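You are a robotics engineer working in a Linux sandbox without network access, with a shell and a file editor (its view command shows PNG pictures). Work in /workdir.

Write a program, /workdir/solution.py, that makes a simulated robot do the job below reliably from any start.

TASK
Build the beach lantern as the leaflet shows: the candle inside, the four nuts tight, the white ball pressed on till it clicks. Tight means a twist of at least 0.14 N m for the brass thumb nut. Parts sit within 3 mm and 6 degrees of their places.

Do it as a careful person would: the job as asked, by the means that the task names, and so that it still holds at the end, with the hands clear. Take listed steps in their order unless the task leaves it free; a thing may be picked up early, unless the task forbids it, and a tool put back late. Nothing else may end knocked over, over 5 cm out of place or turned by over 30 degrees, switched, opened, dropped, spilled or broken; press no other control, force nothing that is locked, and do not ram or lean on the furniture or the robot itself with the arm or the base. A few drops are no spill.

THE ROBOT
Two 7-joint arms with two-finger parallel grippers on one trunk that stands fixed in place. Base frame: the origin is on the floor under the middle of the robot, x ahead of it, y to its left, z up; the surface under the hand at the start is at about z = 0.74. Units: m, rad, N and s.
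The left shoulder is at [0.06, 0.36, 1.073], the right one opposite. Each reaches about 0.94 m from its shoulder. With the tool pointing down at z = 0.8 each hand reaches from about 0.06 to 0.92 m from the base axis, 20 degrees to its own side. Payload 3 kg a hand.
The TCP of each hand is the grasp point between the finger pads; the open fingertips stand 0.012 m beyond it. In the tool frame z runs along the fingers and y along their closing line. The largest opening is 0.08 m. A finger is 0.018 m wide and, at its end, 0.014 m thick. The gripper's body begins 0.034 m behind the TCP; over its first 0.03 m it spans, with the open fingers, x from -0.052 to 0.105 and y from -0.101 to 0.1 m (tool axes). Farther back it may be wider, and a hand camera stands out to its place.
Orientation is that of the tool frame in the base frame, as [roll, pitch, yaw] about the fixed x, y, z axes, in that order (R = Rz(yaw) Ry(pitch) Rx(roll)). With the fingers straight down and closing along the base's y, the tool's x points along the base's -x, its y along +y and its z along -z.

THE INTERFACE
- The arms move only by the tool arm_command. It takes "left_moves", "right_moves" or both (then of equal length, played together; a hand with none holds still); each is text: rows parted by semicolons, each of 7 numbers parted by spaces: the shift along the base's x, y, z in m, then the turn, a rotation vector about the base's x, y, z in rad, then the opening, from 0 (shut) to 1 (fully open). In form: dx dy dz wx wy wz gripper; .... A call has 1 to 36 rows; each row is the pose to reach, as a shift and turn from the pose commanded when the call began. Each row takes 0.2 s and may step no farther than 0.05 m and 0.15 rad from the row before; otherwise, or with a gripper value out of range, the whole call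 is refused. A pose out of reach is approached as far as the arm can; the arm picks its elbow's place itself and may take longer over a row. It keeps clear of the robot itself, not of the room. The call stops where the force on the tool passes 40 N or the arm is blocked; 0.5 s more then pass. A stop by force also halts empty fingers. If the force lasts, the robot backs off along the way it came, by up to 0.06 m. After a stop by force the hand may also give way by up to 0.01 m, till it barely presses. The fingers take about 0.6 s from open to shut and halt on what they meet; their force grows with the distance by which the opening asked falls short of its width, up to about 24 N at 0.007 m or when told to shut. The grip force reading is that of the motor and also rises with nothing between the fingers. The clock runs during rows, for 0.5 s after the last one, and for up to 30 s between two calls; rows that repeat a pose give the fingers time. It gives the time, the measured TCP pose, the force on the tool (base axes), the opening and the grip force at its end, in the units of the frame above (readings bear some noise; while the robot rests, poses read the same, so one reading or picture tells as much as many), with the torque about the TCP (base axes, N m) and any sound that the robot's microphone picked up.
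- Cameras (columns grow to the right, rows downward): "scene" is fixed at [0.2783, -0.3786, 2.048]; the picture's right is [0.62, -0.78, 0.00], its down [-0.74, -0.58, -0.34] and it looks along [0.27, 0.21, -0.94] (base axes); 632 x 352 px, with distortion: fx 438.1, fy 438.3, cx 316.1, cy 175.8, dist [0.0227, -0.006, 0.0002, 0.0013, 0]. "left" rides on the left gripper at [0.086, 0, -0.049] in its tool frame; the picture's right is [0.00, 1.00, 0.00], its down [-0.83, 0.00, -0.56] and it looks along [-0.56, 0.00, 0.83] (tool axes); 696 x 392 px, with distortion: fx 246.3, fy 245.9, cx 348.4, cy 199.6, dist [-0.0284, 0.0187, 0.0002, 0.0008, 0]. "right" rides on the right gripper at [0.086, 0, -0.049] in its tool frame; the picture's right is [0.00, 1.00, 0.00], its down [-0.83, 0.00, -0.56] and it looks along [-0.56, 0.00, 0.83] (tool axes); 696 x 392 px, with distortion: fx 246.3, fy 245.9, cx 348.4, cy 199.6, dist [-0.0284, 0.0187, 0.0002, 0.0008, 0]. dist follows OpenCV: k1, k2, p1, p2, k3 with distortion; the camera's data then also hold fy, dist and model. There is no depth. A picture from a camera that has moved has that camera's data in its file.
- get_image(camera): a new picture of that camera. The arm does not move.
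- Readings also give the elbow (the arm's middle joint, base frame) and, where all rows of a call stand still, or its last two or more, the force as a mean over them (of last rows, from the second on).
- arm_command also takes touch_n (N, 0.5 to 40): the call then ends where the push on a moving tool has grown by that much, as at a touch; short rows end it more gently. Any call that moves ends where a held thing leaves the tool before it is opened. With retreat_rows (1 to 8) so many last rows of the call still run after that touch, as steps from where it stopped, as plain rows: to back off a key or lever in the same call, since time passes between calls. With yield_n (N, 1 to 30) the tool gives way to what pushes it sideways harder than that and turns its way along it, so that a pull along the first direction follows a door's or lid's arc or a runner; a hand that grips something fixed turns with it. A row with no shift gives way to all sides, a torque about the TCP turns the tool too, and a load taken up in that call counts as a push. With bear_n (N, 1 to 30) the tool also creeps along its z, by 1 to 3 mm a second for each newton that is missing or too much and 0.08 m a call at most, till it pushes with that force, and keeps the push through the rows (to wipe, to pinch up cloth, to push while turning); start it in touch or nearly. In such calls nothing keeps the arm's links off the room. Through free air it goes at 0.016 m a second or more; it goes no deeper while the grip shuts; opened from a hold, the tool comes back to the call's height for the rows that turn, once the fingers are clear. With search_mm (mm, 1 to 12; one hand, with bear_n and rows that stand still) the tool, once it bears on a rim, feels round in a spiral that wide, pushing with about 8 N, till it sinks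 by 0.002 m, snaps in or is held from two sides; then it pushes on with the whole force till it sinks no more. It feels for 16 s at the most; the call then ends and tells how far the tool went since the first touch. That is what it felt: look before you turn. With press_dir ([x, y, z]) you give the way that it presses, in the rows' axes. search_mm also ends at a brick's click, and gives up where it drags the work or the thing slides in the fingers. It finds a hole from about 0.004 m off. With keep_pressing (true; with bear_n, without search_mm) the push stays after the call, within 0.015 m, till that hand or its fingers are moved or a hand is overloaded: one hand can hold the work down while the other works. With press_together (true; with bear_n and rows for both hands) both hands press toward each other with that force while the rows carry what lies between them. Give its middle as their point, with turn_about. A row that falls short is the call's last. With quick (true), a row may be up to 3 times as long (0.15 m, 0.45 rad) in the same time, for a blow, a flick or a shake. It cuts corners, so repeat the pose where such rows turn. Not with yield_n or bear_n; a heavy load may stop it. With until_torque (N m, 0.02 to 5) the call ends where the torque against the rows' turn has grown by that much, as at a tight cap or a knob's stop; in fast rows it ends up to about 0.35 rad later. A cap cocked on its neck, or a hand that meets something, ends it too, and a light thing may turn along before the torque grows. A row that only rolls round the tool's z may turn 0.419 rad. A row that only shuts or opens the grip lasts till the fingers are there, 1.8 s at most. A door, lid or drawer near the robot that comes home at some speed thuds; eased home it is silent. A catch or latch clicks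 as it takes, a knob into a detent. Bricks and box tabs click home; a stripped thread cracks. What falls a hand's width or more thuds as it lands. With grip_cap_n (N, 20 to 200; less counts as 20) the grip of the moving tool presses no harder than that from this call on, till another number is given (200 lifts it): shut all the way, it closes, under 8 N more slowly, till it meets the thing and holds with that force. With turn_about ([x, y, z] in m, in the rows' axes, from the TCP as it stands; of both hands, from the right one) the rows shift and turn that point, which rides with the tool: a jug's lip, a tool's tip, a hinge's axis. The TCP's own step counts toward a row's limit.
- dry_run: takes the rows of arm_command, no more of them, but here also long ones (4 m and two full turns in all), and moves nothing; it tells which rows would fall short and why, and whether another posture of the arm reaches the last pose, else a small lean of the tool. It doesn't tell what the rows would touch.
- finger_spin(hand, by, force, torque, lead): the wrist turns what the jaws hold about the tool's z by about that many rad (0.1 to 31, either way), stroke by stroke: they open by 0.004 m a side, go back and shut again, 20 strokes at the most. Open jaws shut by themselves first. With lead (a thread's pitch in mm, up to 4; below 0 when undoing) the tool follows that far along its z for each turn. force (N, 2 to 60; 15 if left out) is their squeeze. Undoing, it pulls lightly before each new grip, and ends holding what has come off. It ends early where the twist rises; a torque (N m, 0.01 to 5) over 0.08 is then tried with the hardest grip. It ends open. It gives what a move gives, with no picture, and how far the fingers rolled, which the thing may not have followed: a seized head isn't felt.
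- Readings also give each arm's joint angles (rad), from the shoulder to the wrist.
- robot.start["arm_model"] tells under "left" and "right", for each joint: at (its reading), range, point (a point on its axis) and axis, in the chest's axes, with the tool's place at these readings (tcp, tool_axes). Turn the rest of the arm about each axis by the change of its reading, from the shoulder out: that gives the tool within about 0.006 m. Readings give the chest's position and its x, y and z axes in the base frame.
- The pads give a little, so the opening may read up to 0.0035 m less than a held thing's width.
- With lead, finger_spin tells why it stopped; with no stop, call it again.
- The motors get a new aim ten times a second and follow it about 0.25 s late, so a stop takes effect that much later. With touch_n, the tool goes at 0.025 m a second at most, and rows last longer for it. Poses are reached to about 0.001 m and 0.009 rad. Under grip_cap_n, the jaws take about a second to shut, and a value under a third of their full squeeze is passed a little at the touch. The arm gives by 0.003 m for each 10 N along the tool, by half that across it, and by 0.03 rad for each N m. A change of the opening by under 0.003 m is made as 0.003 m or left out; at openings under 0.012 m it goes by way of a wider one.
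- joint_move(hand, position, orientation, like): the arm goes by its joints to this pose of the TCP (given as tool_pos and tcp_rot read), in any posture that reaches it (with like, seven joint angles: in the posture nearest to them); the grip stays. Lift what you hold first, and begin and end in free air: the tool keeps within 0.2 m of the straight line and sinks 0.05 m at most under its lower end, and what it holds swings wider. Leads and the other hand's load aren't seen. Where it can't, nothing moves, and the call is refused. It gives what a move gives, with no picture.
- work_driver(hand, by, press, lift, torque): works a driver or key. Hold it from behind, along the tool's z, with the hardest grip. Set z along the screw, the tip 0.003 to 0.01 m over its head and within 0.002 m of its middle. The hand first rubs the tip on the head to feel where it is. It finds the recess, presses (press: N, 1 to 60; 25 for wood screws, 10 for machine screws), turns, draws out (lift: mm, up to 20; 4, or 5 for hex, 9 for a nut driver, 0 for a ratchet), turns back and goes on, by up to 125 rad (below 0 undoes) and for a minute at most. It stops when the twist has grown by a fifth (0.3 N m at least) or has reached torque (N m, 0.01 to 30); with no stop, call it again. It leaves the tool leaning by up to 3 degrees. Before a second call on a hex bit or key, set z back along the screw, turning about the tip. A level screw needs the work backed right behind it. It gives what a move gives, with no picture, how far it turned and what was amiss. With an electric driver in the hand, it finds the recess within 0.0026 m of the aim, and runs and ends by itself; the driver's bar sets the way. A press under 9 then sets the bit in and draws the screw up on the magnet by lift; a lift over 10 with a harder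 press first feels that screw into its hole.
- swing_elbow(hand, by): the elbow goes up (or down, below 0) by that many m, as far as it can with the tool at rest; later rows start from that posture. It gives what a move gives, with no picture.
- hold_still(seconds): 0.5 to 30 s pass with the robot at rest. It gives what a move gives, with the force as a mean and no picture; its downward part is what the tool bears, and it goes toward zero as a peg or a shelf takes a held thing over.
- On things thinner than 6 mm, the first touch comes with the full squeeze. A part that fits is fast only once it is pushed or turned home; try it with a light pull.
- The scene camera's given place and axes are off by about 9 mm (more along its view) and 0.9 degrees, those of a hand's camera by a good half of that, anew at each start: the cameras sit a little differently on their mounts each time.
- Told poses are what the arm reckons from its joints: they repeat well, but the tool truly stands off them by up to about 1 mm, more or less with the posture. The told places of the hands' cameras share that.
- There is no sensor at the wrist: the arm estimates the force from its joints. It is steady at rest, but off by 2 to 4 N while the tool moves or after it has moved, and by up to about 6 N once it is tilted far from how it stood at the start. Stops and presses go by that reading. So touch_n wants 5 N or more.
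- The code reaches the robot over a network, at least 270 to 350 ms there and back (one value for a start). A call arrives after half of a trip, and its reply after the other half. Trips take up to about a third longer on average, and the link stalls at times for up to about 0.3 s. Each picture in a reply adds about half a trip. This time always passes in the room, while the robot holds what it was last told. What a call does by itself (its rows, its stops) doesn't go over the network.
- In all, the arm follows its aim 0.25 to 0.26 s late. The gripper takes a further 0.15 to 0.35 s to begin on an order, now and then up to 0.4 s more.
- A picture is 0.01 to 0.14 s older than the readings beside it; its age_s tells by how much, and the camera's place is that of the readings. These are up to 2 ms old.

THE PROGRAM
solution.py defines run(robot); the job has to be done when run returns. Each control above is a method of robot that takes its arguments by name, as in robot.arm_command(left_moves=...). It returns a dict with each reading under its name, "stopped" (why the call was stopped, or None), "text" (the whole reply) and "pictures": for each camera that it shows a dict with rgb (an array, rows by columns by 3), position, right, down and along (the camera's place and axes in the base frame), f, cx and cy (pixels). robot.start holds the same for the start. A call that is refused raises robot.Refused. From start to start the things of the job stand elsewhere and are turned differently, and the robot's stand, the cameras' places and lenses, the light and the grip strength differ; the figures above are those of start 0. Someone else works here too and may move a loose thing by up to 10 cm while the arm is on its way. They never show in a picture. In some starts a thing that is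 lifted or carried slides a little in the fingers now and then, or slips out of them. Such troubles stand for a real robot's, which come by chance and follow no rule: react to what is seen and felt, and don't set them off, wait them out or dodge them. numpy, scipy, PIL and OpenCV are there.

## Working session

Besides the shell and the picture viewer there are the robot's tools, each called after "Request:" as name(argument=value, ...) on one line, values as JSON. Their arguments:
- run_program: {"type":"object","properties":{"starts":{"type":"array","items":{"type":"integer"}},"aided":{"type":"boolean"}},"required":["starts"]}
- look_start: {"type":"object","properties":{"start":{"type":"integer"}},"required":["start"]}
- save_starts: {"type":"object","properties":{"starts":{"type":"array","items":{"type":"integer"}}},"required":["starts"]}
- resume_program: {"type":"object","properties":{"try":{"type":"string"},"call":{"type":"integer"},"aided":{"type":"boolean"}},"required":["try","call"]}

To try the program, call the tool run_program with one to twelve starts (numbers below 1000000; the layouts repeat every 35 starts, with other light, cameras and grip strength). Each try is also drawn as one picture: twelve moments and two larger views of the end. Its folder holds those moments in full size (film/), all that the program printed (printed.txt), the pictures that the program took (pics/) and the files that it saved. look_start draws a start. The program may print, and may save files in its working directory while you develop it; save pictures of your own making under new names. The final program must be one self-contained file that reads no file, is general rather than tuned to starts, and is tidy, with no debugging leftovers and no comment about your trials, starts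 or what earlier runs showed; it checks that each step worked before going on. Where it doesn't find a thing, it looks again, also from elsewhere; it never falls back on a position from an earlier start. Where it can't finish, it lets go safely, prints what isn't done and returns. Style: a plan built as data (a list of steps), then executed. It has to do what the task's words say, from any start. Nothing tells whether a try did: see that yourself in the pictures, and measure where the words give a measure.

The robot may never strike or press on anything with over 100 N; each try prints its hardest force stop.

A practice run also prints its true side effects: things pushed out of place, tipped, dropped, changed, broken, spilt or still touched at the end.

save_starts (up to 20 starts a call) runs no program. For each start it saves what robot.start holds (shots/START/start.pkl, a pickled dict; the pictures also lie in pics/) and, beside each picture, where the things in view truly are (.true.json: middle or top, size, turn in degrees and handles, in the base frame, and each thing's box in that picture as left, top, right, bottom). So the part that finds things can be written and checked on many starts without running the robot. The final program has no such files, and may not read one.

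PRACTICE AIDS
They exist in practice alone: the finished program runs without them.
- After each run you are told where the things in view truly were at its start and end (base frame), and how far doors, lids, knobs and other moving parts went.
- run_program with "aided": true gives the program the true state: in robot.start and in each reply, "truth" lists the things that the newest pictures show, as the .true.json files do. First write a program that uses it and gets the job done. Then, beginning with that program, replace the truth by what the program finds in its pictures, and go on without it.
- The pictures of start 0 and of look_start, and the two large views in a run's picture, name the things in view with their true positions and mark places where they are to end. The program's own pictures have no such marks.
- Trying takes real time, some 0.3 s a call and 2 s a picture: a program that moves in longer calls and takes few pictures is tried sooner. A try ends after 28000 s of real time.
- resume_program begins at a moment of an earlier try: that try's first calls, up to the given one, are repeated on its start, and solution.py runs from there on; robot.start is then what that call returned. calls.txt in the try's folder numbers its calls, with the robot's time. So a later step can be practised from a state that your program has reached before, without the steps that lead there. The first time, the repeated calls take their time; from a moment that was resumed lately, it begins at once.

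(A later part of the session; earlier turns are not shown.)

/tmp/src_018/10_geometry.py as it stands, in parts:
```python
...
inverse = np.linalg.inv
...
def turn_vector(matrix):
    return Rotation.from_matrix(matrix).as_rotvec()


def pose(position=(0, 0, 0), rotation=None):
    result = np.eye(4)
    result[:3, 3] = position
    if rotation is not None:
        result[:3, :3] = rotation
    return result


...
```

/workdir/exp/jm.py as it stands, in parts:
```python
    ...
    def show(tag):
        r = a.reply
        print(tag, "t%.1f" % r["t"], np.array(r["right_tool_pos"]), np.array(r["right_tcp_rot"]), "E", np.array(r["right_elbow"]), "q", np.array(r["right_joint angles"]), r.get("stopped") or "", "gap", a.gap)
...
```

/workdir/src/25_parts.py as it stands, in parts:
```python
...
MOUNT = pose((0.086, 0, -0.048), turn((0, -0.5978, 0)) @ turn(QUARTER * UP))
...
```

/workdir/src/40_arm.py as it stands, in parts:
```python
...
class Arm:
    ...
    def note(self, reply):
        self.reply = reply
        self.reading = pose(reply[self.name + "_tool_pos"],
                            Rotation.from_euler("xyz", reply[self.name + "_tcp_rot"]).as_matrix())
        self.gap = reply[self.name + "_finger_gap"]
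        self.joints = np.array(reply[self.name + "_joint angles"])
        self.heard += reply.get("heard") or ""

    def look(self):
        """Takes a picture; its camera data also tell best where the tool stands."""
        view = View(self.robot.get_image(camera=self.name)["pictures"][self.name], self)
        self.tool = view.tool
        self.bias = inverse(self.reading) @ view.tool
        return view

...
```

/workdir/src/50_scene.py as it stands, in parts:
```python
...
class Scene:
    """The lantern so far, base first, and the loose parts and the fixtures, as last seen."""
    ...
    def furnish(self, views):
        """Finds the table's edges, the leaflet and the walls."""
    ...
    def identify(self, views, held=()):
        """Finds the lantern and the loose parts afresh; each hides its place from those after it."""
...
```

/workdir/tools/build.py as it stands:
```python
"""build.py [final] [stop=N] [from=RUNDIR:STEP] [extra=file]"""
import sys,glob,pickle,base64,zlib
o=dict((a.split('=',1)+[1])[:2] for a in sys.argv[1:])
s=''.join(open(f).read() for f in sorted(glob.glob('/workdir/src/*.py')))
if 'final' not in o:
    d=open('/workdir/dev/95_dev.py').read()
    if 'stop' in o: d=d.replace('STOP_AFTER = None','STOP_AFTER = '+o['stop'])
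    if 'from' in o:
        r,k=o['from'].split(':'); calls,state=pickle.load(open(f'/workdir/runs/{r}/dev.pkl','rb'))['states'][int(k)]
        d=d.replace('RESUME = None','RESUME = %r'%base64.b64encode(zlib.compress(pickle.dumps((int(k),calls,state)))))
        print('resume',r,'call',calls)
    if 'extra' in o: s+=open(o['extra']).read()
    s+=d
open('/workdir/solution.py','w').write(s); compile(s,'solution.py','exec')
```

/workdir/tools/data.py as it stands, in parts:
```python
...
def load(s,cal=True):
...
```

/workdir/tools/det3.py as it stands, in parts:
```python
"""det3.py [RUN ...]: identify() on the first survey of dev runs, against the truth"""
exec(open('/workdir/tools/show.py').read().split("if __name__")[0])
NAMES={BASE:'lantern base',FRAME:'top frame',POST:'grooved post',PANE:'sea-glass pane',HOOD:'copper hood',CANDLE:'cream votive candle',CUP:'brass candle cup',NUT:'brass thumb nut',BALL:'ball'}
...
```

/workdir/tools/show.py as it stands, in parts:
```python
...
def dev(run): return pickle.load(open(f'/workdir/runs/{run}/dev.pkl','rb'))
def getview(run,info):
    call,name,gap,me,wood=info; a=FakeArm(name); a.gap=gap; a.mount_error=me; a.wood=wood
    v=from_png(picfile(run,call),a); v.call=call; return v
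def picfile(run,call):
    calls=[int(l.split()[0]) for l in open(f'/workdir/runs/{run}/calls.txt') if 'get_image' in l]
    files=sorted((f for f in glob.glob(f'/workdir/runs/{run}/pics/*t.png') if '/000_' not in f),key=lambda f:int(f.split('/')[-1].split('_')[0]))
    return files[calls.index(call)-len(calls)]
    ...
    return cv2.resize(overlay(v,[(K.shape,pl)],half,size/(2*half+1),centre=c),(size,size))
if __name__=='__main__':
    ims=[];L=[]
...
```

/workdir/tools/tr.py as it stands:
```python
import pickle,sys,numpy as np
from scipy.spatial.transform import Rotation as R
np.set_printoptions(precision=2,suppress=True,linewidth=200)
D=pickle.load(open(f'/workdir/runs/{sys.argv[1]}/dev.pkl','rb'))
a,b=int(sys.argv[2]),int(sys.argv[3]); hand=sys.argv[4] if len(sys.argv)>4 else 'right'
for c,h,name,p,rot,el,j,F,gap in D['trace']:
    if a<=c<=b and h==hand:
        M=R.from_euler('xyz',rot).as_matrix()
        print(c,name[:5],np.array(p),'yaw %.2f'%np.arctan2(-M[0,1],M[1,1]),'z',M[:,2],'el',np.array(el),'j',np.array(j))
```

```bash
cd /workdir; python3 tools/det3.py 7 015_start12 4 13 018_start64 016_start23 2>&1 | sed 's/ ball \[.*fx/ fx/'; python3 tools/build.py
```

```text
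7 pane 2.6 y0|strip fx 6 19s
015_start12 pane 2.7 y0|tilt 31 at [ 0.732 -0.157  0.75 ] fx 6 20s
4 post 1.3 y6 fx 6 17s
13 post 1.0 y4 fx 6 17s
018_start64  fx 6 16s
016_start23 tilt 32 at [ 0.78  -0.242  0.75 ] fx 6 19s
```

Request:
run_program(starts=[75,66,47,58,56,53,99,70,61,67,44,60])

```text
start 75: the simulator could not run this start; take another

start 66: the simulator could not run this start; take another

start 47: the simulator could not run this start; take another

start 58: the program ran to its end; ended at 1929 s after 596 calls; force stops 0; side effects: none; picture: runs/020_start58/film.png
truly, at the start (base frame, m): lantern base middle [0.626, -0.112, 0.809], turned 144.0 degrees; grooved post middle [0.624, 0.028, 0.802], turned -90.0 degrees; sea-glass pane middle [0.742, 0.092, 0.795], turned 5.0 degrees; grooved post middle [0.623, 0.078, 0.802], turned -90.0 degrees; sea-glass pane middle [0.737, 0.142, 0.795], turned 5.0 degrees; grooved post middle [0.623, 0.128, 0.802], turned -90.0 degrees; sea-glass pane middle [0.733, 0.191, 0.795], turned 5.0 degrees; grooved post middle [0.623, 0.178, 0.802], turned -90.0 degrees; sea-glass pane middle [0.728, 0.241, 0.795], turned 5.0 degrees; brass candle cup middle [0.605, -0.273, 0.749], turned -89.0 degrees; cream votive candle middle [0.46, -0.195, 0.769], turned 84.0 degrees; top frame middle [0.726, -0.312, 0.745], turned -95.0 degrees; copper hood middle [0.729, -0.453, 0.768], turned -132.0 degrees; brass thumb nut middle [0.473, 0.104, 0.746], turned 139.0 degrees; brass thumb nut middle [0.78, -0.243, 0.75], turned 22.0 degrees; brass thumb nut middle [0.474, -0.417, 0.746], turned -70.0 degrees
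truly, at the end (base frame, m): lantern base middle [0.469, -0.029, 0.809], turned 167.0 degrees; grooved post middle [0.525, 0.006, 0.808], turned 169.0 degrees; sea-glass pane middle [0.48, 0.016, 0.809], turned -12.0 degrees; grooved post middle [0.434, 0.026, 0.808], turned -103.0 degrees; sea-glass pane middle [0.46, -0.076, 0.809], turned -12.0 degrees; grooved post middle [0.413, -0.065, 0.808], turned -13.0 degrees; grooved post middle [0.505, -0.086, 0.808], turned 77.0 degrees; sea-glass pane middle [0.424, -0.02, 0.809], turned -103.0 degrees; top frame middle [0.469, -0.029, 0.865], turned -103.0 degrees; copper hood middle [0.469, -0.028, 0.891], turned -85.0 degrees; brass thumb nut middle [0.412, -0.065, 0.876], turned 105.0 degrees; brass thumb nut middle [0.525, 0.006, 0.876], turned 53.0 degrees; brass thumb nut middle [0.433, 0.027, 0.876], turned -25.0 degrees; brass thumb nut middle [0.504, -0.085, 0.876], turned 115.0 degrees; white ball middle [0.469, -0.028, 0.919], turned 16.0 degrees
Could not screw nut 1 on: the nut is not where it was.
The lantern is built.

start 56: the simulator could not run this start; take another

start 53: the program ran to its end; ended at 2200 s after 676 calls; force stops 0; side effects: none; picture: runs/020_start53/film.png
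truly, at the start (base frame, m): lantern base middle [0.703, -0.086, 0.809], turned 81.0 degrees; grooved post middle [0.654, 0.116, 0.802], turned -96.0 degrees; sea-glass pane middle [0.812, 0.093, 0.795], turned 7.0 degrees; grooved post middle [0.659, 0.166, 0.802], turned -96.0 degrees; sea-glass pane middle [0.806, 0.143, 0.795], turned 7.0 degrees; grooved post middle [0.664, 0.216, 0.802], turned -96.0 degrees; sea-glass pane middle [0.8, 0.192, 0.795], turned 7.0 degrees; grooved post middle [0.67, 0.265, 0.802], turned -96.0 degrees; sea-glass pane middle [0.794, 0.242, 0.795], turned 7.0 degrees; brass candle cup middle [0.517, -0.237, 0.749], turned -174.0 degrees; cream votive candle middle [0.66, -0.331, 0.769], turned 86.0 degrees; top frame middle [0.777, -0.237, 0.745], turned -90.0 degrees; copper hood middle [0.91, -0.376, 0.768], turned 71.0 degrees; brass thumb nut middle [0.637, 0.054, 0.746], turned -85.0 degrees; brass thumb nut middle [0.775, 0.029, 0.746], turned 116.0 degrees; brass thumb nut middle [0.727, -0.31, 0.75], turned 168.0 degrees
truly, at the end (base frame, m): lantern base middle [0.49, 0.0, 0.809], turned 118.0 degrees; grooved post middle [0.427, 0.019, 0.808], turned -64.0 degrees; grooved post middle [0.471, -0.064, 0.808], turned 25.0 degrees; sea-glass pane middle [0.531, 0.022, 0.809], turned -62.0 degrees; grooved post middle [0.51, 0.063, 0.808], turned -153.0 degrees; sea-glass pane middle [0.512, -0.042, 0.809], turned -152.0 degrees; grooved post middle [0.553, -0.02, 0.808], turned 118.0 degrees; sea-glass pane middle [0.45, -0.023, 0.809], turned -62.0 degrees; top frame middle [0.49, 0.0, 0.865], turned -62.0 degrees; copper hood middle [0.491, 0.0, 0.891], turned 114.0 degrees; brass thumb nut middle [0.427,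 0.019, 0.876], turned -108.0 degrees; brass thumb nut middle [0.554, -0.02, 0.876], turned 143.0 degrees; brass thumb nut middle [0.471, -0.064, 0.876], turned -175.0 degrees; brass thumb nut middle [0.51, 0.063, 0.876], turned 147.0 degrees; white ball middle [0.491, 0.0, 0.919], turned -61.0 degrees
Could not slide post 3 over its rod: the left hand was stopped on its way.
Could not screw nut 3 on: the nut is not where it was.
Could not set the hood into the frame: the right hand was stopped on its way.
The lantern is built.

start 99: the program ran to its end; ended at 170 s after 93 calls; force stops 0; side effects: none; picture: runs/020_start99/film.png
truly, at the start (base frame, m): lantern base middle [0.404, -0.319, 0.809], turned 118.0 degrees; grooved post middle [0.469, 0.012, 0.802], turned -114.0 degrees; sea-glass pane middle [0.731, 0.03, 0.795], turned -5.0 degrees; grooved post middle [0.489, 0.058, 0.802], turned -114.0 degrees; sea-glass pane middle [0.735, 0.08, 0.795], turned -5.0 degrees; grooved post middle [0.51, 0.104, 0.802], turned -114.0 degrees; sea-glass pane middle [0.739, 0.13, 0.795], turned -5.0 degrees; grooved post middle [0.53, 0.149, 0.802], turned -114.0 degrees; sea-glass pane middle [0.743, 0.179, 0.795], turned -5.0 degrees; brass candle cup middle [0.581, -0.216, 0.749], turned -104.0 degrees; cream votive candle middle [0.494, -0.107, 0.769], turned -164.0 degrees; top frame middle [0.752, -0.304, 0.745], turned -94.0 degrees; copper hood middle [0.796, -0.495, 0.768], turned 77.0 degrees; brass thumb nut middle [0.606, -0.094, 0.746], turned 120.0 degrees; brass thumb nut middle [0.709, -0.104, 0.746], turned 122.0 degrees; brass thumb nut middle [0.692, -0.199, 0.746], turned 57.0 degrees
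truly, at the end (base frame, m): lantern base middle [0.404, -0.319, 0.809], turned 118.0 degrees; grooved post middle [0.469, 0.012, 0.802], turned -114.0 degrees; sea-glass pane middle [0.731, 0.03, 0.795], turned -5.0 degrees; grooved post middle [0.489, 0.058, 0.802], turned -114.0 degrees; sea-glass pane middle [0.735, 0.08, 0.795], turned -5.0 degrees; grooved post middle [0.51, 0.104, 0.802], turned -114.0 degrees; sea-glass pane middle [0.739, 0.13, 0.795], turned -5.0 degrees; grooved post middle [0.53, 0.149, 0.802], turned -114.0 degrees; sea-glass pane middle [0.743, 0.179, 0.795], turned -5.0 degrees; brass candle cup middle [0.581, -0.216, 0.749], turned -104.0 degrees; cream votive candle middle [0.494, -0.107, 0.769], turned -164.0 degrees; top frame middle [0.752, -0.304, 0.745], turned -94.0 degrees; copper hood middle [0.796, -0.495, 0.768], turned 77.0 degrees; brass thumb nut middle [0.606, -0.094, 0.746], turned 120.0 degrees; brass thumb nut middle [0.709, -0.104, 0.746], turned 122.0 degrees; brass thumb nut middle [0.692, -0.199, 0.746], turned 57.0 degrees
Could not look over the table: the right hand fell short.
Could not look over the table: the right hand fell short.
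Could not look over the table: the right hand fell short.
Could not look over the table: the right hand fell short.
Could not look over the table: the right hand fell short.
Not done: look over the table; bring the base within reach; set the cup into the base; stand the candle in the cup; slide post 1 over its rod; slide post 2 over its rod; slide post 3 over its rod; slide post 4 over its rod; slide pane 1 into its grooves; slide pane 2 into its grooves; slide pane 3 into its grooves; slide pane 4 into its grooves; lay the top frame on; screw nut 1 on; screw nut 2 on; screw nut 3 on; screw nut 4 on; tighten nut 1; tighten nut 2; tighten nut 3; tighten nut 4; set the hood into the frame; set the ball on the hood's pin; press the ball till it clicks.

start 70: the simulator could not run this start; take another

start 61: the simulator could not run this start; take another

start 67: the simulator could not run this start; take another

start 44: the simulator could not run this start; take another

start 60: the program did not end by itself; ended at 82 s after 47 calls; force stops 0; side effects: none; picture: runs/020_start60/film.png
truly, at the start (base frame, m): lantern base middle [0.638, -0.059, 0.809], turned -78.0 degrees; grooved post middle [0.631, 0.074, 0.802], turned -89.0 degrees; sea-glass pane middle [0.733, 0.09, 0.795], turned 0.0 degrees; grooved post middle [0.63, 0.124, 0.802], turned -89.0 degrees; sea-glass pane middle [0.733, 0.14, 0.795], turned 0.0 degrees; grooved post middle [0.629, 0.174, 0.802], turned -89.0 degrees; sea-glass pane middle [0.733, 0.19, 0.795], turned 0.0 degrees; grooved post middle [0.628, 0.224, 0.802], turned -89.0 degrees; sea-glass pane middle [0.733, 0.24, 0.795], turned 0.0 degrees; brass candle cup middle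 [0.726, -0.239, 0.749], turned -63.0 degrees; cream votive candle middle [0.431, -0.05, 0.769], turned 103.0 degrees; top frame middle [0.569, -0.422, 0.745], turned 128.0 degrees; copper hood middle [0.822, -0.436, 0.768], turned -150.0 degrees; brass thumb nut middle [0.553, 0.08, 0.746], turned 169.0 degrees; brass thumb nut middle [0.815, 0.123, 0.746], turned -126.0 degrees; brass thumb nut middle [0.507, -0.208, 0.746], turned -80.0 degrees
truly, at the end (base frame, m): lantern base middle [0.638, -0.059, 0.809], turned -78.0 degrees; grooved post middle [0.631, 0.074, 0.802], turned -89.0 degrees; sea-glass pane middle [0.733, 0.09, 0.795], turned 0.0 degrees; grooved post middle [0.63, 0.124, 0.802], turned -89.0 degrees; sea-glass pane middle [0.733, 0.14, 0.795], turned 0.0 degrees; grooved post middle [0.629, 0.174, 0.802], turned -89.0 degrees; sea-glass pane middle [0.733, 0.19, 0.795], turned 0.0 degrees; grooved post middle [0.628, 0.224, 0.802], turned -89.0 degrees; sea-glass pane middle [0.733, 0.24, 0.795], turned 0.0 degrees; brass candle cup middle [0.726, -0.239, 0.749], turned -63.0 degrees; cream votive candle middle [0.431, -0.05, 0.769], turned 103.0 degrees; top frame middle [0.569, -0.422, 0.745], turned 128.0 degrees; copper hood middle [0.822, -0.436, 0.768], turned -150.0 degrees; brass thumb nut middle [0.553, 0.08, 0.746], turned 169.0 degrees; brass thumb nut middle [0.815, 0.123, 0.746], turned -126.0 degrees; brass thumb nut middle [0.507, -0.208, 0.746], turned -80.0 degrees
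```

```bash
cd /workdir; free -m; df -h /workdir /tmp | cat; du -sh runs; ls runs | grep ^02; for r in runs/020_*; do echo == $r; ls $r | tr '\n' ' '; echo; tail -3 $r/log.txt 2>/dev/null | cut -c1-200; done; cat runs/020_start60/printed.txt | tail -5; tail -3 runs/020_start60/calls.txt; cat /sys/fs/cgroup/memory.max /sys/fs/cgroup/memory.peak /sys/fs/cgroup/memory.events 2>/dev/null
```

```text
               total        used        free      shared  buff/cache   available
Mem:            3984         279        3796          13          66        3705
Swap:              0           0           0
Filesystem      Size  Used Avail Use% Mounted on
/dev/vda        252G  3.5G   78G   5% /
/dev/vda        252G  3.5G   78G   5% /
2.0G	runs
020_start44
020_start47
020_start53
020_start56
020_start58
020_start60
020_start61
020_start66
020_start67
020_start70
020_start75
020_start99
== runs/020_start44
log.txt pics printed.txt solution.py 
[3 7] L joint_move {'hand': 'left', 'position': [0.5503, 0.3395, 1.05], 'orientation': [-3.142, 0.0, -3.141], 'like': [0.14040000000000008, -0.161, -0.11040000000000011, 2.293, 0.08, 0.997, -0.019]} 5
[21 34] R joint_move {'hand': 'right', 'position': [0.5494, -0.3409, 1.0498], 'orientation': [3.14, 0.0, 3.14], 'like': [0.18209384899939712, -0.148, -0.14609384899939712, 2.297, 0.016, 0.991, 0.028]}
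[37 64] R joint_move {'hand': 'right', 'position': [0.5497, -0.3411, 1.0499], 'orientation': [3.14, 0.002, 3.138], 'like': [-0.004049999999999998, -0.148, 0.043050000000000005, 2.297, -0.007, 0.99, 0.
== runs/020_start47
log.txt pics printed.txt solution.py 
[0 0] STEP 0 look over the table
[20 33] R joint_move {'hand': 'right', 'position': [0.5491, -0.3402, 1.0496], 'orientation': [3.14, 0.002, 3.141], 'like': [0.18489384899939712, -0.148, -0.14689384899939711, 2.299, 0.017, 0.99, 0.026
[36 66] R joint_move {'hand': 'right', 'position': [0.5492, -0.3406, 1.0494], 'orientation': [3.14, 0.0, -3.14], 'like': [-0.003599999999999992, -0.147, 0.04559999999999999, 2.297, -0.009, 0.991, 0.04
== runs/020_start53
calls.txt dev.pkl film film.png log.txt pics printed.txt solution.py 
[673 2189] STEP 24 take the hands away
[675 2197] L joint_move {'hand': 'left', 'position': [0.5501, 0.3405, 1.0487], 'orientation': [-3.136, -0.003, 3.138], 'like': [-0.036050000000000026, -0.145, 0.07705000000000001, 2.293, -0.023, 0.993
[676 2200] END
== runs/020_start56
log.txt pics printed.txt solution.py 
[42 78] L  {} 557.2,-29.3,929.6 F 0.7,0.9,1.4 gap 0.08  {'head pan, tilt': [-0.129, 0.819]}
[44 82] L  {} 604.6,-65.1,929.1 F 1,0,-1.1 gap 0.08  {'head pan, tilt': [-0.129, 0.819]}
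[46 86] L  {} 580.3,-47.1,929.7 F -1.1,0.5,0.8 gap 0.08  {'head pan, tilt': [-0.129, 0.819]}
== runs/020_start58
calls.txt dev.pkl film film.png log.txt pics printed.txt solution.py 
[593 1919] STEP 24 take the hands away
[595 1926] L joint_move {'hand': 'left', 'position': [0.5492, 0.341, 1.0485], 'orientation': [-3.136, -0.003, -3.139], 'like': [-0.011200000000000015, -0.145, 0.05120000000000001, 2.297, -0.007, 0.993
[596 1929] END
== runs/020_start60
calls.txt film film.png log.txt pics printed.txt solution.py 
[0 0] STEP 0 look over the table
[20 30] R joint_move {'hand': 'right', 'position': [0.5499, -0.3404, 1.051], 'orientation': [-3.142, 0.002, 3.142], 'like': [0.1904938489993971, -0.148, -0.1544938489993971, 2.293, 0.021, 0.993, 0.023
[36 60] R joint_move {'hand': 'right', 'position': [0.549, -0.3409, 1.0498], 'orientation': [3.14, 0.002, -3.14], 'like': [-0.012699999999999989, -0.15, 0.0527, 2.3, -0.014, 0.99, 0.049]} 548.8,-340.4
== runs/020_start61
log.txt pics printed.txt solution.py 
[11 18] L joint_move {'hand': 'left', 'position': [0.5508, 0.3405, 1.0495], 'orientation': [-3.138, 0.005, -3.135], 'like': [-0.026954831892229872, -0.148, 0.06195483189222985, 2.297, 0.033, 0.986, 0.
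[22 34] R joint_move {'hand': 'right', 'position': [0.549, -0.3403, 1.0503], 'orientation': [-3.14, 0.004, 3.136], 'like': [0.18494384899939711, -0.15, -0.1459438489993971, 2.299, 0.014, 0.99, 0.035]}
[38 65] R joint_move {'hand': 'right', 'position': [0.5489, -0.3415, 1.0501], 'orientation': [3.138, 0.0, -3.14], 'like': [-0.021700000000000025, -0.15, 0.06170000000000003, 2.299, -0.017, 0.993, 0.04
== runs/020_start66
log.txt pics printed.txt solution.py 
[11 19] L joint_move {'hand': 'left', 'position': [0.5502, 0.3406, 1.0499], 'orientation': [-3.141, 0.0, -3.142], 'like': [-0.028454831892229845, -0.147, 0.06345483189222985, 2.293, 0.03, 0.993, 0.017
[22 36] R joint_move {'hand': 'right', 'position': [0.5494, -0.341, 1.0499], 'orientation': [3.14, 0.002, -3.141], 'like': [0.1914438489993971, -0.148, -0.15444384899939712, 2.297, 0.021, 0.991, 0.023
[38 68] R joint_move {'hand': 'right', 'position': [0.5485, -0.3408, 1.0502], 'orientation': [-3.138, -0.002, 3.138], 'like': [-0.018500000000000016, -0.15, 0.06250000000000001, 2.297, -0.023, 0.997, 
== runs/020_start67
log.txt pics printed.txt solution.py 
[11 17] L joint_move {'hand': 'left', 'position': [0.55, 0.3404, 1.049], 'orientation': [-3.14, 0.003, 3.14], 'like': [-0.026704831892229886, -0.148, 0.06070483189222989, 2.297, 0.033, 0.988, 0.014]} 
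[22 34] R joint_move {'hand': 'right', 'position': [0.5497, -0.3405, 1.0501], 'orientation': [-3.141, 0.0, 3.142], 'like': [0.1977438489993971, -0.148, -0.1607438489993971, 2.295, 0.024, 0.993, 0.021]
[32 53] R joint_move {'hand': 'right', 'position': [0.5495, -0.3412, 1.0503], 'orientation': [3.14, 0.002, -3.141], 'like': [-0.05569999999999997, -0.154, 0.09970000000000001, 2.297, -0.042, 0.991, 0.
== runs/020_start70
log.txt pics printed.txt solution.py 
[0 0] STEP 0 look over the table
[20 32] R joint_move {'hand': 'right', 'position': [0.5498, -0.3391, 1.0502], 'orientation': [3.14, 0.004, 3.136], 'like': [0.19064384899939713, -0.15, -0.15164384899939715, 2.297, 0.021, 0.988, 0.031
[30 52] R joint_move {'hand': 'right', 'position': [0.55, -0.3391, 1.0495], 'orientation': [-3.138, 0.004, -3.133], 'like': [-0.03965572351019325, -0.152, 0.09065572351019324, 2.297, -0.047, 0.99, 0.0
== runs/020_start75
log.txt pics printed.txt solution.py 
[11 18] L joint_move {'hand': 'left', 'position': [0.5497, 0.3397, 1.0486], 'orientation': [-3.138, 0.002, -3.141], 'like': [-0.024154831892229875, -0.148, 0.06115483189222988, 2.3, 0.035, 0.986, 0.01
[22 34] R joint_move {'hand': 'right', 'position': [0.5499, -0.3387, 1.0506], 'orientation': [3.14, 0.002, -3.14], 'like': [0.18599384899939714, -0.148, -0.14399384899939713, 2.295, 0.017, 0.993, 0.03
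[38 64] R joint_move {'hand': 'right', 'position': [0.5494, -0.3398, 1.051], 'orientation': [3.137, 0.006, 3.14], 'like': [-0.008400000000000019, -0.152, 0.050400000000000014, 2.3, -0.009, 0.988, 0.04
== runs/020_start99
calls.txt dev.pkl film film.png log.txt pics printed.txt solution.py 
[90 163] STEP 24 take the hands away
[92 167] R joint_move {'hand': 'right', 'position': [0.5472, -0.3356, 1.0571], 'orientation': [3.138, 0.0, -3.136], 'like': [-0.0019499999999999934, -0.161, 0.05295, 2.292, -0.009, 1.012, 0.052]} 547.
[93 170] END
45 77.4 s get_image
46 81.0 s arm_command
47 81.3 s get_image
```

```bash
cd /workdir; cat runs/020_start99/log.txt | cut -c1-220 | head -30; python3 tools/tr.py 020_start99 1 50 right | cut -c1-200
```

```text
[0 0] STEP 0 look over the table
[3 6] L joint_move {'hand': 'left', 'position': [0.5496, 0.3399, 1.0498], 'orientation': [-3.142, 0.0, -3.14], 'like': [-0.028299999999999992, -0.148, 0.0743, 2.295, -0.024, 0.993, 0.061]} 549.8,340.2,1049.8 F 0.2,1.6,-0
[11 18] L joint_move {'hand': 'left', 'position': [0.55, 0.3406, 1.0498], 'orientation': [3.14, 0.009, 3.141], 'like': [-0.027554831892229834, -0.152, 0.06255483189222984, 2.3, 0.028, 0.983, 0.017]} 550.2,340.1,1049.8 F 
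[22 34] R joint_move {'hand': 'right', 'position': [0.5448, -0.3404, 1.0576], 'orientation': [3.138, 0.005, -3.14], 'like': [0.1893438489993971, -0.173, -0.15234384899939712, 2.304, 0.026, 1.005, 0.019]} 544.9,-340.2,105
[29 49] RAISED Trouble('the right hand fell short')
[29 49] STEP 0 look over the table
[30 52] RAISED Trouble('the right hand fell short')
[30 52] STEP 0 look over the table
[39 66] L joint_move {'hand': 'left', 'position': [0.55, 0.341, 1.0494], 'orientation': [-3.14, 0.002, 3.14], 'like': [0.012059114637419655, -0.148, 0.02294088536258035, 2.297, 0.033, 0.988, 0.012]} 550,341.1,1049.3 F 0.
[50 82] R joint_move {'hand': 'right', 'position': [0.5445, -0.3398, 1.0572], 'orientation': [3.14, 0.011, 3.14], 'like': [0.13574999999999982, -0.176, -0.0947499999999998, 2.309, 0.014, 0.998, 0.033]} 544.8,-339.6,1056.
[60 105] R joint_move {'hand': 'right', 'position': [0.5487, -0.3372, 1.0572], 'orientation': [-3.141, 0.005, 3.142], 'like': [-0.023900000000000005, -0.161, 0.0739, 2.292, -0.026, 1.005, 0.066]} 548.7,-337.7,1057.4 F 0.
[63 110] RAISED Trouble('the right hand fell short')
[63 110] STEP 0 look over the table
[64 114] RAISED Trouble('the right hand fell short')
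[64 114] STEP 0 look over the table
[73 129] L joint_move {'hand': 'left', 'position': [0.55, 0.3408, 1.0494], 'orientation': [3.14, 0.003, -3.138], 'like': [-0.006896312676344385, -0.157, 0.03489631267634441, 2.297, 0.07, 0.99, -0.009]} 549.9,340.9,1049.2
[90 163] RAISED Trouble('the right hand fell short')
[90 163] STEP 24 take the hands away
[92 167] R joint_move {'hand': 'right', 'position': [0.5472, -0.3356, 1.0571], 'orientation': [3.138, 0.0, -3.136], 'like': [-0.0019499999999999934, -0.161, 0.05295, 2.292, -0.009, 1.012, 0.052]} 547.3,-336,1056.9 F 0.8,
[93 170] END
1 arm_c [ 0.38 -0.38  1.05] yaw 0.00 z [-0.  0. -1.] el [-0.09 -0.36  1.37] j [-0.01 -0.72 -0.05  2.78 -0.04  1.08 -0.04]
17 arm_c [ 0.38 -0.17  1.05] yaw 0.00 z [ 0. -0. -1.] el [-0.04 -0.36  1.38] j [ 0.22 -0.55  0.3   2.64  0.18  1.03  0.39]
19 arm_c [ 0.68 -0.17  1.06] yaw -0.01 z [ 0.  0. -1.] el [ 0.23 -0.33  1.35] j [ 0.09  0.31  0.24  1.7  -0.08  1.14  0.35]
21 arm_c [ 0.54 -0.34  1.06] yaw 0.00 z [ 0.  0. -1.] el [ 0.09 -0.35  1.4 ] j [-0.07 -0.17  0.11  2.3   0.03  1.    0.02]
22 joint [ 0.54 -0.34  1.06] yaw 0.00 z [ 0.  0. -1.] el [ 0.09 -0.36  1.4 ] j [ 0.14 -0.17 -0.1   2.3  -0.02  1.    0.05]
23 arm_c [ 0.71 -0.38  1.06] yaw -0.00 z [-0.  0. -1.] el [ 0.24 -0.36  1.34] j [ 0.08  0.34 -0.13  1.65  0.05  1.16 -0.06]
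25 arm_c [ 0.38 -0.38  1.06] yaw 0.00 z [ 0.  0. -1.] el [-0.09 -0.38  1.36] j [ 0.08 -0.75 -0.13  2.77 -0.1   1.11  0.02]
27 arm_c [ 0.51 -0.3   0.94] yaw 0.14 z [ 0. -0. -1.] el [ 0.12 -0.35  1.39] j [ 0.22 -0.06 -0.08  2.53 -0.01  0.67  0.01]
29 arm_c [ 0.51 -0.3   0.94] yaw -1.26 z [-0.   -0.01 -1.  ] el [ 0.12 -0.35  1.39] j [ 0.16 -0.06 -0.02  2.53 -0.01  0.67  1.41]
30 arm_c [ 0.55 -0.34  1.06] yaw -0.00 z [ 0.  0. -1.] el [ 0.09 -0.36  1.4 ] j [ 0.19 -0.17 -0.13  2.29 -0.02  1.01  0.07]
31 arm_c [ 0.37 -0.38  1.06] yaw 0.00 z [-0.  0. -1.] el [-0.09 -0.39  1.36] j [ 0.11 -0.75 -0.18  2.77 -0.13  1.12  0.04]
45 arm_c [ 0.34 -0.15  1.06] yaw -0.25 z [-0. -0. -1.] el [-0.06 -0.38  1.38] j [ 0.33 -0.62  0.29  2.68  0.19  1.08  0.72]
47 arm_c [ 0.65 -0.15  1.06] yaw -0.25 z [ 0.  0. -1.] el [ 0.21 -0.32  1.36] j [ 0.15  0.24  0.21  1.8  -0.05  1.11  0.63]
49 arm_c [ 0.54 -0.34  1.06] yaw -0.00 z [ 0.01  0.   -1.  ] el [ 0.09 -0.36  1.4 ] j [-0.02 -0.18  0.06  2.31  0.01  1.    0.03]
50 joint [ 0.54 -0.34  1.06] yaw -0.00 z [ 0.01  0.   -1.  ] el [ 0.09 -0.36  1.4 ] j [ 0.1  -0.17 -0.05  2.31 -0.01  1.    0.05]
```

```bash
cd /workdir; dmesg 2>/dev/null | grep -i -E "oom|killed" | tail -5; cat > /tmp/mt.py <<'E'
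exec(open('/workdir/tools/show.py').read().split("if __name__")[0])
def mount(c,pos,rot):
    T=pose(pos,Rotation.from_euler('xyz',rot).as_matrix())
    u,_,v=np.linalg.svd(np.array([c[k] for k in ("right","down","along")]).T)
    M=inverse(T)@pose(c['position'],u@v); D=M@inverse(MOUNT)
    return '%s %s'%(((M-MOUNT)[:3,3]*1e3).round(1),np.degrees(turn_vector(D[:3,:3])).round(1))
for s in range(35):
    st=pickle.load(open(f'/workdir/shots/{s}/start.pkl','rb'))
    print(s,[mount(st['pictures'][h],st[h+'_tool_pos'],st[h+'_tcp_rot']) for h in ('left','right')],st['pictures']['right']['rgb'].shape)
for run in ('020_start99','020_start58','020_start53','018_start64','018_start40','018_start35'):
    D=dev(run); imgs=[int(l.split()[0]) for l in open(f'/workdir/runs/{run}/calls.txt') if 'get_image' in l]
    for h in ('left','right'):
        o=[]
        for c,hh,name,p,rot,*_ in D['trace']:
            if hh==h and c+1 in imgs and len(o)<4 and c<60:
                f=picfile(run,c+1)
                if h in f: o.append(mount(json.load(open(f.replace('.png','.json'))),p,rot))
        print(run,h,o)
E
python3 /tmp/mt.py | cut -c1-260
```

```text
0 ['[-0.3 -0.3 -0.7] [-0.  -0.1  0. ]', '[ 0.9 -0.   0.1] [ 0.  0. -0.]'] (392, 696, 3)
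1 ['[ 0.6 -0.4 -0.5] [ 0. -0.  0.]', '[-0.8 -0.5 -0.2] [ 0.   0.  -0.1]'] (392, 696, 3)
2 ['[-0.8 -0.3 -0.7] [-0.1 -0.   0.1]', '[ 0.7  0.6 -0.2] [-0.1 -0.   0.1]'] (392, 696, 3)
3 ['[-0.4  0.3 -0.6] [-0.1  0.   0. ]', '[ 0.7  0.1 -0.2] [-0.1  0.  -0.1]'] (392, 696, 3)
4 ['[ 0.5 -0.  -0.7] [ 0.1  0.1 -0. ]', '[-1.2  0.1  0.5] [0.  0.1 0.1]'] (392, 696, 3)
5 ['[-0.6 -0.  -0.7] [-0.   0.1  0.1]', '[0.6 0.3 0.1] [-0.1  0.1  0. ]'] (392, 696, 3)
6 ['[-0.7 -0.1  0.8] [ 0.  0. -0.]', '[-0.7  0.1 -0.3] [ 0.   0.1 -0. ]'] (392, 696, 3)
7 ['[ 0.3  0.  -0.7] [-0.  -0.1 -0. ]', '[-0.9 -0.1 -0.2] [-0.1 -0.1  0. ]'] (392, 696, 3)
8 ['[-0.5 -0.1 -0.8] [-0.  -0.1  0.1]', '[ 0.8  0.3 -0.2] [0. 0. 0.]'] (392, 696, 3)
9 ['[-0.4  0.  -0.5] [-0. -0.  0.]', '[0.9 0.7 0.4] [-0.  -0.   0.2]'] (392, 696, 3)
10 ['[-0.1 -0.6 -0.5] [-0.1  0.1  0. ]', '[-0.2  0.9 -0.1] [-0.   0.1 -0.1]'] (392, 696, 3)
11 ['[ 0.3  0.2 -0.9] [-0.  0. -0.]', '[-0.3 -0.6 -0.1] [-0.1  0.   0.1]'] (392, 696, 3)
12 ['[ 0.9 -0.3  1.7] [0.1 0.1 0. ]', '[-0.8  0.8  0.3] [ 0.1  0.1 -0.1]'] (392, 696, 3)
13 ['[-0.2 -0.7 -0.5] [-0.   0.1 -0.1]', '[-0.1  0.6 -0.2] [ 0.   0.1 -0.1]'] (392, 696, 3)
14 ['[ 0.4 -0.3 -0.8] [-0.   0.   0.1]', '[-0.9  0.   0.1] [-0. -0.  0.]'] (392, 696, 3)
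15 ['[-0.   0.6 -0.9] [-0.1 -0.  -0. ]', '[ 0.7 -0.5  0.3] [-0.1  0.  -0. ]'] (392, 696, 3)
16 ['[ 0.1  0.6 -0.8] [-0.   0.1  0. ]', '[ 0.3 -0.9  0.1] [0. 0. 0.]'] (392, 696, 3)
17 ['[-0.2  0.1 -0.8] [-0. -0.  0.]', '[ 0.6 -0.2  0. ] [ 0.  -0.1 -0. ]'] (392, 696, 3)
18 ['[ 0.8  0.4 -0.7] [ 0.  -0.1  0.1]', '[ 0.  -0.8  0.3] [ 0.1 -0.1  0.1]'] (392, 696, 3)
19 ['[-0.5  0.4 -0.8] [0.1 0.1 0.1]', '[ 0.6  0.4 -0. ] [-0.   0.1  0. ]'] (392, 696, 3)
20 ['[ 0.3  0.2 -0.6] [-0.1  0.  -0. ]', '[-0.3 -1.3  0.4] [-0.1  0.  -0.1]'] (392, 696, 3)
21 ['[ 0.1 -0.2 -0.5] [-0.1  0.1 -0.1]', '[-1.1  0.4  0.1] [-0.  0. -0.]'] (392, 696, 3)
22 ['[-0.2  0.1 -0.7] [-0.1 -0.  -0. ]', '[1.4 0.2 0.2] [-0.  -0.1 -0. ]'] (392, 696, 3)
23 ['[-0.1  0.3 -0.6] [-0.1 -0.  -0.1]', '[ 0.7 -0.5  0. ] [-0.1  0.  -0. ]'] (392, 696, 3)
24 ['[-0.5  0.1 -0.5] [-0.1 -0.1  0. ]', '[ 0.9 -0.3 -0.2] [-0.   0.   0.1]'] (392, 696, 3)
25 ['[-0.1  0.4 -0.5] [-0.1 -0.1  0.1]', '[ 0.3 -0.7 -0.3] [-0.1 -0.1  0. ]'] (392, 696, 3)
26 ['[ 0.1 -0.5 -0.6] [ 0.  -0.1  0.1]', '[-0.5  1.   0.2] [ 0.1 -0.1  0. ]'] (392, 696, 3)
27 ['[-0.7 -0.1  0.7] [-0.1 -0.1 -0. ]', '[-0.7  0.  -0.2] [-0.  -0.   0.1]'] (392, 696, 3)
28 ['[ 0.5 -0.  -0.7] [ 0.  -0.  -0.1]', '[-0.7 -0.2  0.2] [ 0. -0. -0.]'] (392, 696, 3)
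29 ['[-0.  -0.5 -0.7] [0.1 0.  0.1]', '[0.4 0.8 0.6] [ 0.  0. -0.]'] (392, 696, 3)
30 ['[-0.9  0.2 -1. ] [-0.  -0.   0.1]', '[0.7 0.1 0. ] [ 0.  -0.   0.1]'] (392, 696, 3)
31 ['[-0.3 -0.5 -0.9] [ 0.   0.1 -0.1]', '[-0.1  0.8  0. ] [ 0.1  0.  -0.1]'] (392, 696, 3)
32 ['[ 0.5  0.3 -0.5] [-0.   0.1  0.1]', '[-1.  -0.4 -0.1] [-0.   0.1  0. ]'] (392, 696, 3)
33 ['[ 0.5  0.4 -0.7] [ 0.1  0.  -0. ]', '[-0.6 -0.7  0.2] [0.1 0.  0. ]'] (392, 696, 3)
34 ['[ 0.3  0.2 -1.1] [ 0.   0.1 -0. ]', '[-1.6 -0.5  0.9] [-0.   0.1 -0.1]'] (392, 696, 3)
020_start99 left ['[ 0.1 -0.7 -0.6] [ 0.   0.1 -0. ]', '[-0.  -0.5 -1. ] [ 0.   0.1 -0.1]', '[ 0.  -0.5 -0.8] [-0.1  0.1  0. ]', '[ 0.3 -0.6 -1. ] [-0.   0.1 -0.1]']
020_start99 right ['[-5.2  0.8  6.8] [-0.1  0.1 -0.1]', '[-5.2  0.3  6.9] [ 0.   0.  -0.1]', '[-5.   1.3  5.7] [-0.  0.  0.]', '[-5.2  1.   6.7] [ 0.1  0.2 -0. ]']
020_start58 left ['[-0.3 -0.1 -0.6] [0.1 0.1 0.1]', '[ 0.1 -0.3 -0.4] [0.1 0.  0.1]', '[-0.1  0.1 -0.9] [0.1 0.1 0.1]', '[-0.  -0.8 -0.7] [ 0.1 -0.1  0.1]']
020_start58 right ['[-0.2  0.1 -0. ] [0.  0.1 0. ]', '[-0.   0.7  0.3] [0.1 0.1 0.1]', '[-0.1  1.  -0.2] [ 0.1 -0.   0.1]', '[-0.2  0.9  0. ] [0.2 0.  0.1]']
020_start53 left ['[ 0.4  0.1 -1. ] [0.1 0.2 0.1]', '[ 0.8  0.1 -0.5] [0.  0.1 0.1]', '[ 0.4 -0.1 -0.3] [0.  0.  0.1]', '[ 0.7  0.1 -0.8] [ 0.1 -0.   0.1]']
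020_start53 right ['[-0.7 -0.4 -0.1] [0.  0.1 0.1]', '[-1.  -0.6 -0.1] [ 0.1 -0.1  0.2]', '[-0.4 -0.3  0.1] [ 0.1 -0.1  0.1]', '[-1.3 -0.3 -0.2] [0.  0.2 0.1]']
018_start64 left ['[-0.3 -0.4 -0.6] [-0.1  0.   0.1]', '[-0.6 -1.  -1. ] [-0.1  0.1  0.1]', '[-0.3 -1.1 -0.7] [-0.2  0.1  0. ]', '[-0.2 -0.4 -0.8] [-0.1  0.   0.1]']
018_start64 right ['[ 0.1  0.4 -0.3] [-0.2  0.1  0. ]', '[-0.3  0.8  0.1] [-0.1 -0.   0. ]', '[ 0.   1.  -0.1] [-0.1  0.1  0. ]', '[-0.5  1.  -0.1] [-0.   0.1  0.1]']
018_start40 left ['[ 0.2  0.4 -0.8] [-0.  0.  0.]', '[ 0.3  0.5 -0.4] [ 0.  -0.1 -0. ]', '[ 0.2  0.2 -0.4] [-0.  0.  0.]', '[ 0.3 -0.1 -0.8] [-0.  0.  0.]']
018_start40 right ['[-0.7 -0.7 -0.1] [-0. -0. -0.]', '[-0.1 -1.2 -0.3] [-0.  -0.1 -0. ]', '[-0.3 -0.3 -0.2] [-0. -0. -0.]', '[-0.3 -0.6 -0.1] [-0.1  0.1 -0. ]']
018_start35 left ['[-1.1  0.2 -0.4] [0.  0.  0.1]', '[-0.4 -0.1 -0.8] [ 0.  -0.1  0. ]', '[-0.4 -0.3 -0.8] [ 0.  -0.1  0.1]', '[-0.5 -0.4 -0.7] [ 0.  -0.1  0. ]']
018_start35 right ['[ 1.   0.3 -0.3] [-0.  -0.   0.1]', '[ 1.   0.1 -0.6] [ 0.  -0.2  0.2]', '[0.9 0.8 0. ] [ 0.1 -0.   0.1]', '[ 0.6  0.3 -0.2] [0.  0.1 0.1]']
```

```bash
cd /workdir; for r in runs/020_*; do echo $r $(stat -c %y $r/solution.py | cut -c12-19) $(stat -c %y $r/log.txt | cut -c12-19) $(stat -c %y $r/film.png 2>/dev/null | cut -c12-19); done; cat runs/020_start99/pics/000_right.json | tr -d ' \n' | cut -c1-700; echo; cat runs/018_start64/pics/000_right.json | tr -d ' \n' | cut -c1-700; echo; tail -3 runs/016_start29/log.txt | cut -c1-200; cat > /tmp/mem.py <<'E'
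import resource
exec(open('/workdir/tools/show.py').read().split("if __name__")[0])
m=lambda t: print(t,resource.getrusage(resource.RUSAGE_SELF).ru_maxrss//1024,'MB')
m('import'); run='020_start58'; V=[getview(run,i) for i in dev(run)['surveys'][0]]; m('views %d'%len(V))
sc=Scene(); sc.furnish(V); m('furnish'); sc.identify(V); m('identify')
E
python3 /tmp/mem.py
```

```text
runs/020_start44 02:16:01 02:17:32
runs/020_start47 02:15:44 02:17:16
runs/020_start53 02:16:27 04:13:45 00:00:00
runs/020_start56 02:16:23 02:18:22
runs/020_start58 02:16:25 04:07:34 00:00:00
runs/020_start60 02:15:44 02:17:08 00:00:00
runs/020_start61 02:16:03 02:17:35
runs/020_start66 02:15:44 02:17:17
runs/020_start67 02:16:22 02:17:37
runs/020_start70 02:16:02 02:17:16
runs/020_start75 02:15:43 02:17:11
runs/020_start99 02:16:03 02:28:05 00:00:00
{"position":[0.3523,-0.3357,1.1343],"right":[-0.003,1.0,-0.0007],"down":[0.8282,0.0029,0.5604],"along":[0.5604,0.0011,-0.8282],"f":246.3,"cx":348.4,"cy":199.6,"fy":245.9,"dist":[-0.0284,0.0187,0.0002,0.0008,0],"model":"radial","age_s":0.105}

{"position":[0.429,-0.3817,1.091],"right":[0.0019,1.0,-0.002],"down":[0.8259,-0.0005,0.5639],"along":[0.5639,-0.0027,-0.8259],"f":246.3,"cx":348.4,"cy":199.6,"fy":245.9,"dist":[-0.0284,0.0187,0.0002,0.0008,0],"model":"radial","age_s":0.051}

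[75 117] STEP 0 look over the table
[100 157] RAISED Trouble('the right hand fell short')
[100 157] END
import 88 MB
views 19 215 MB
furnish 400 MB
identify 492 MB
```

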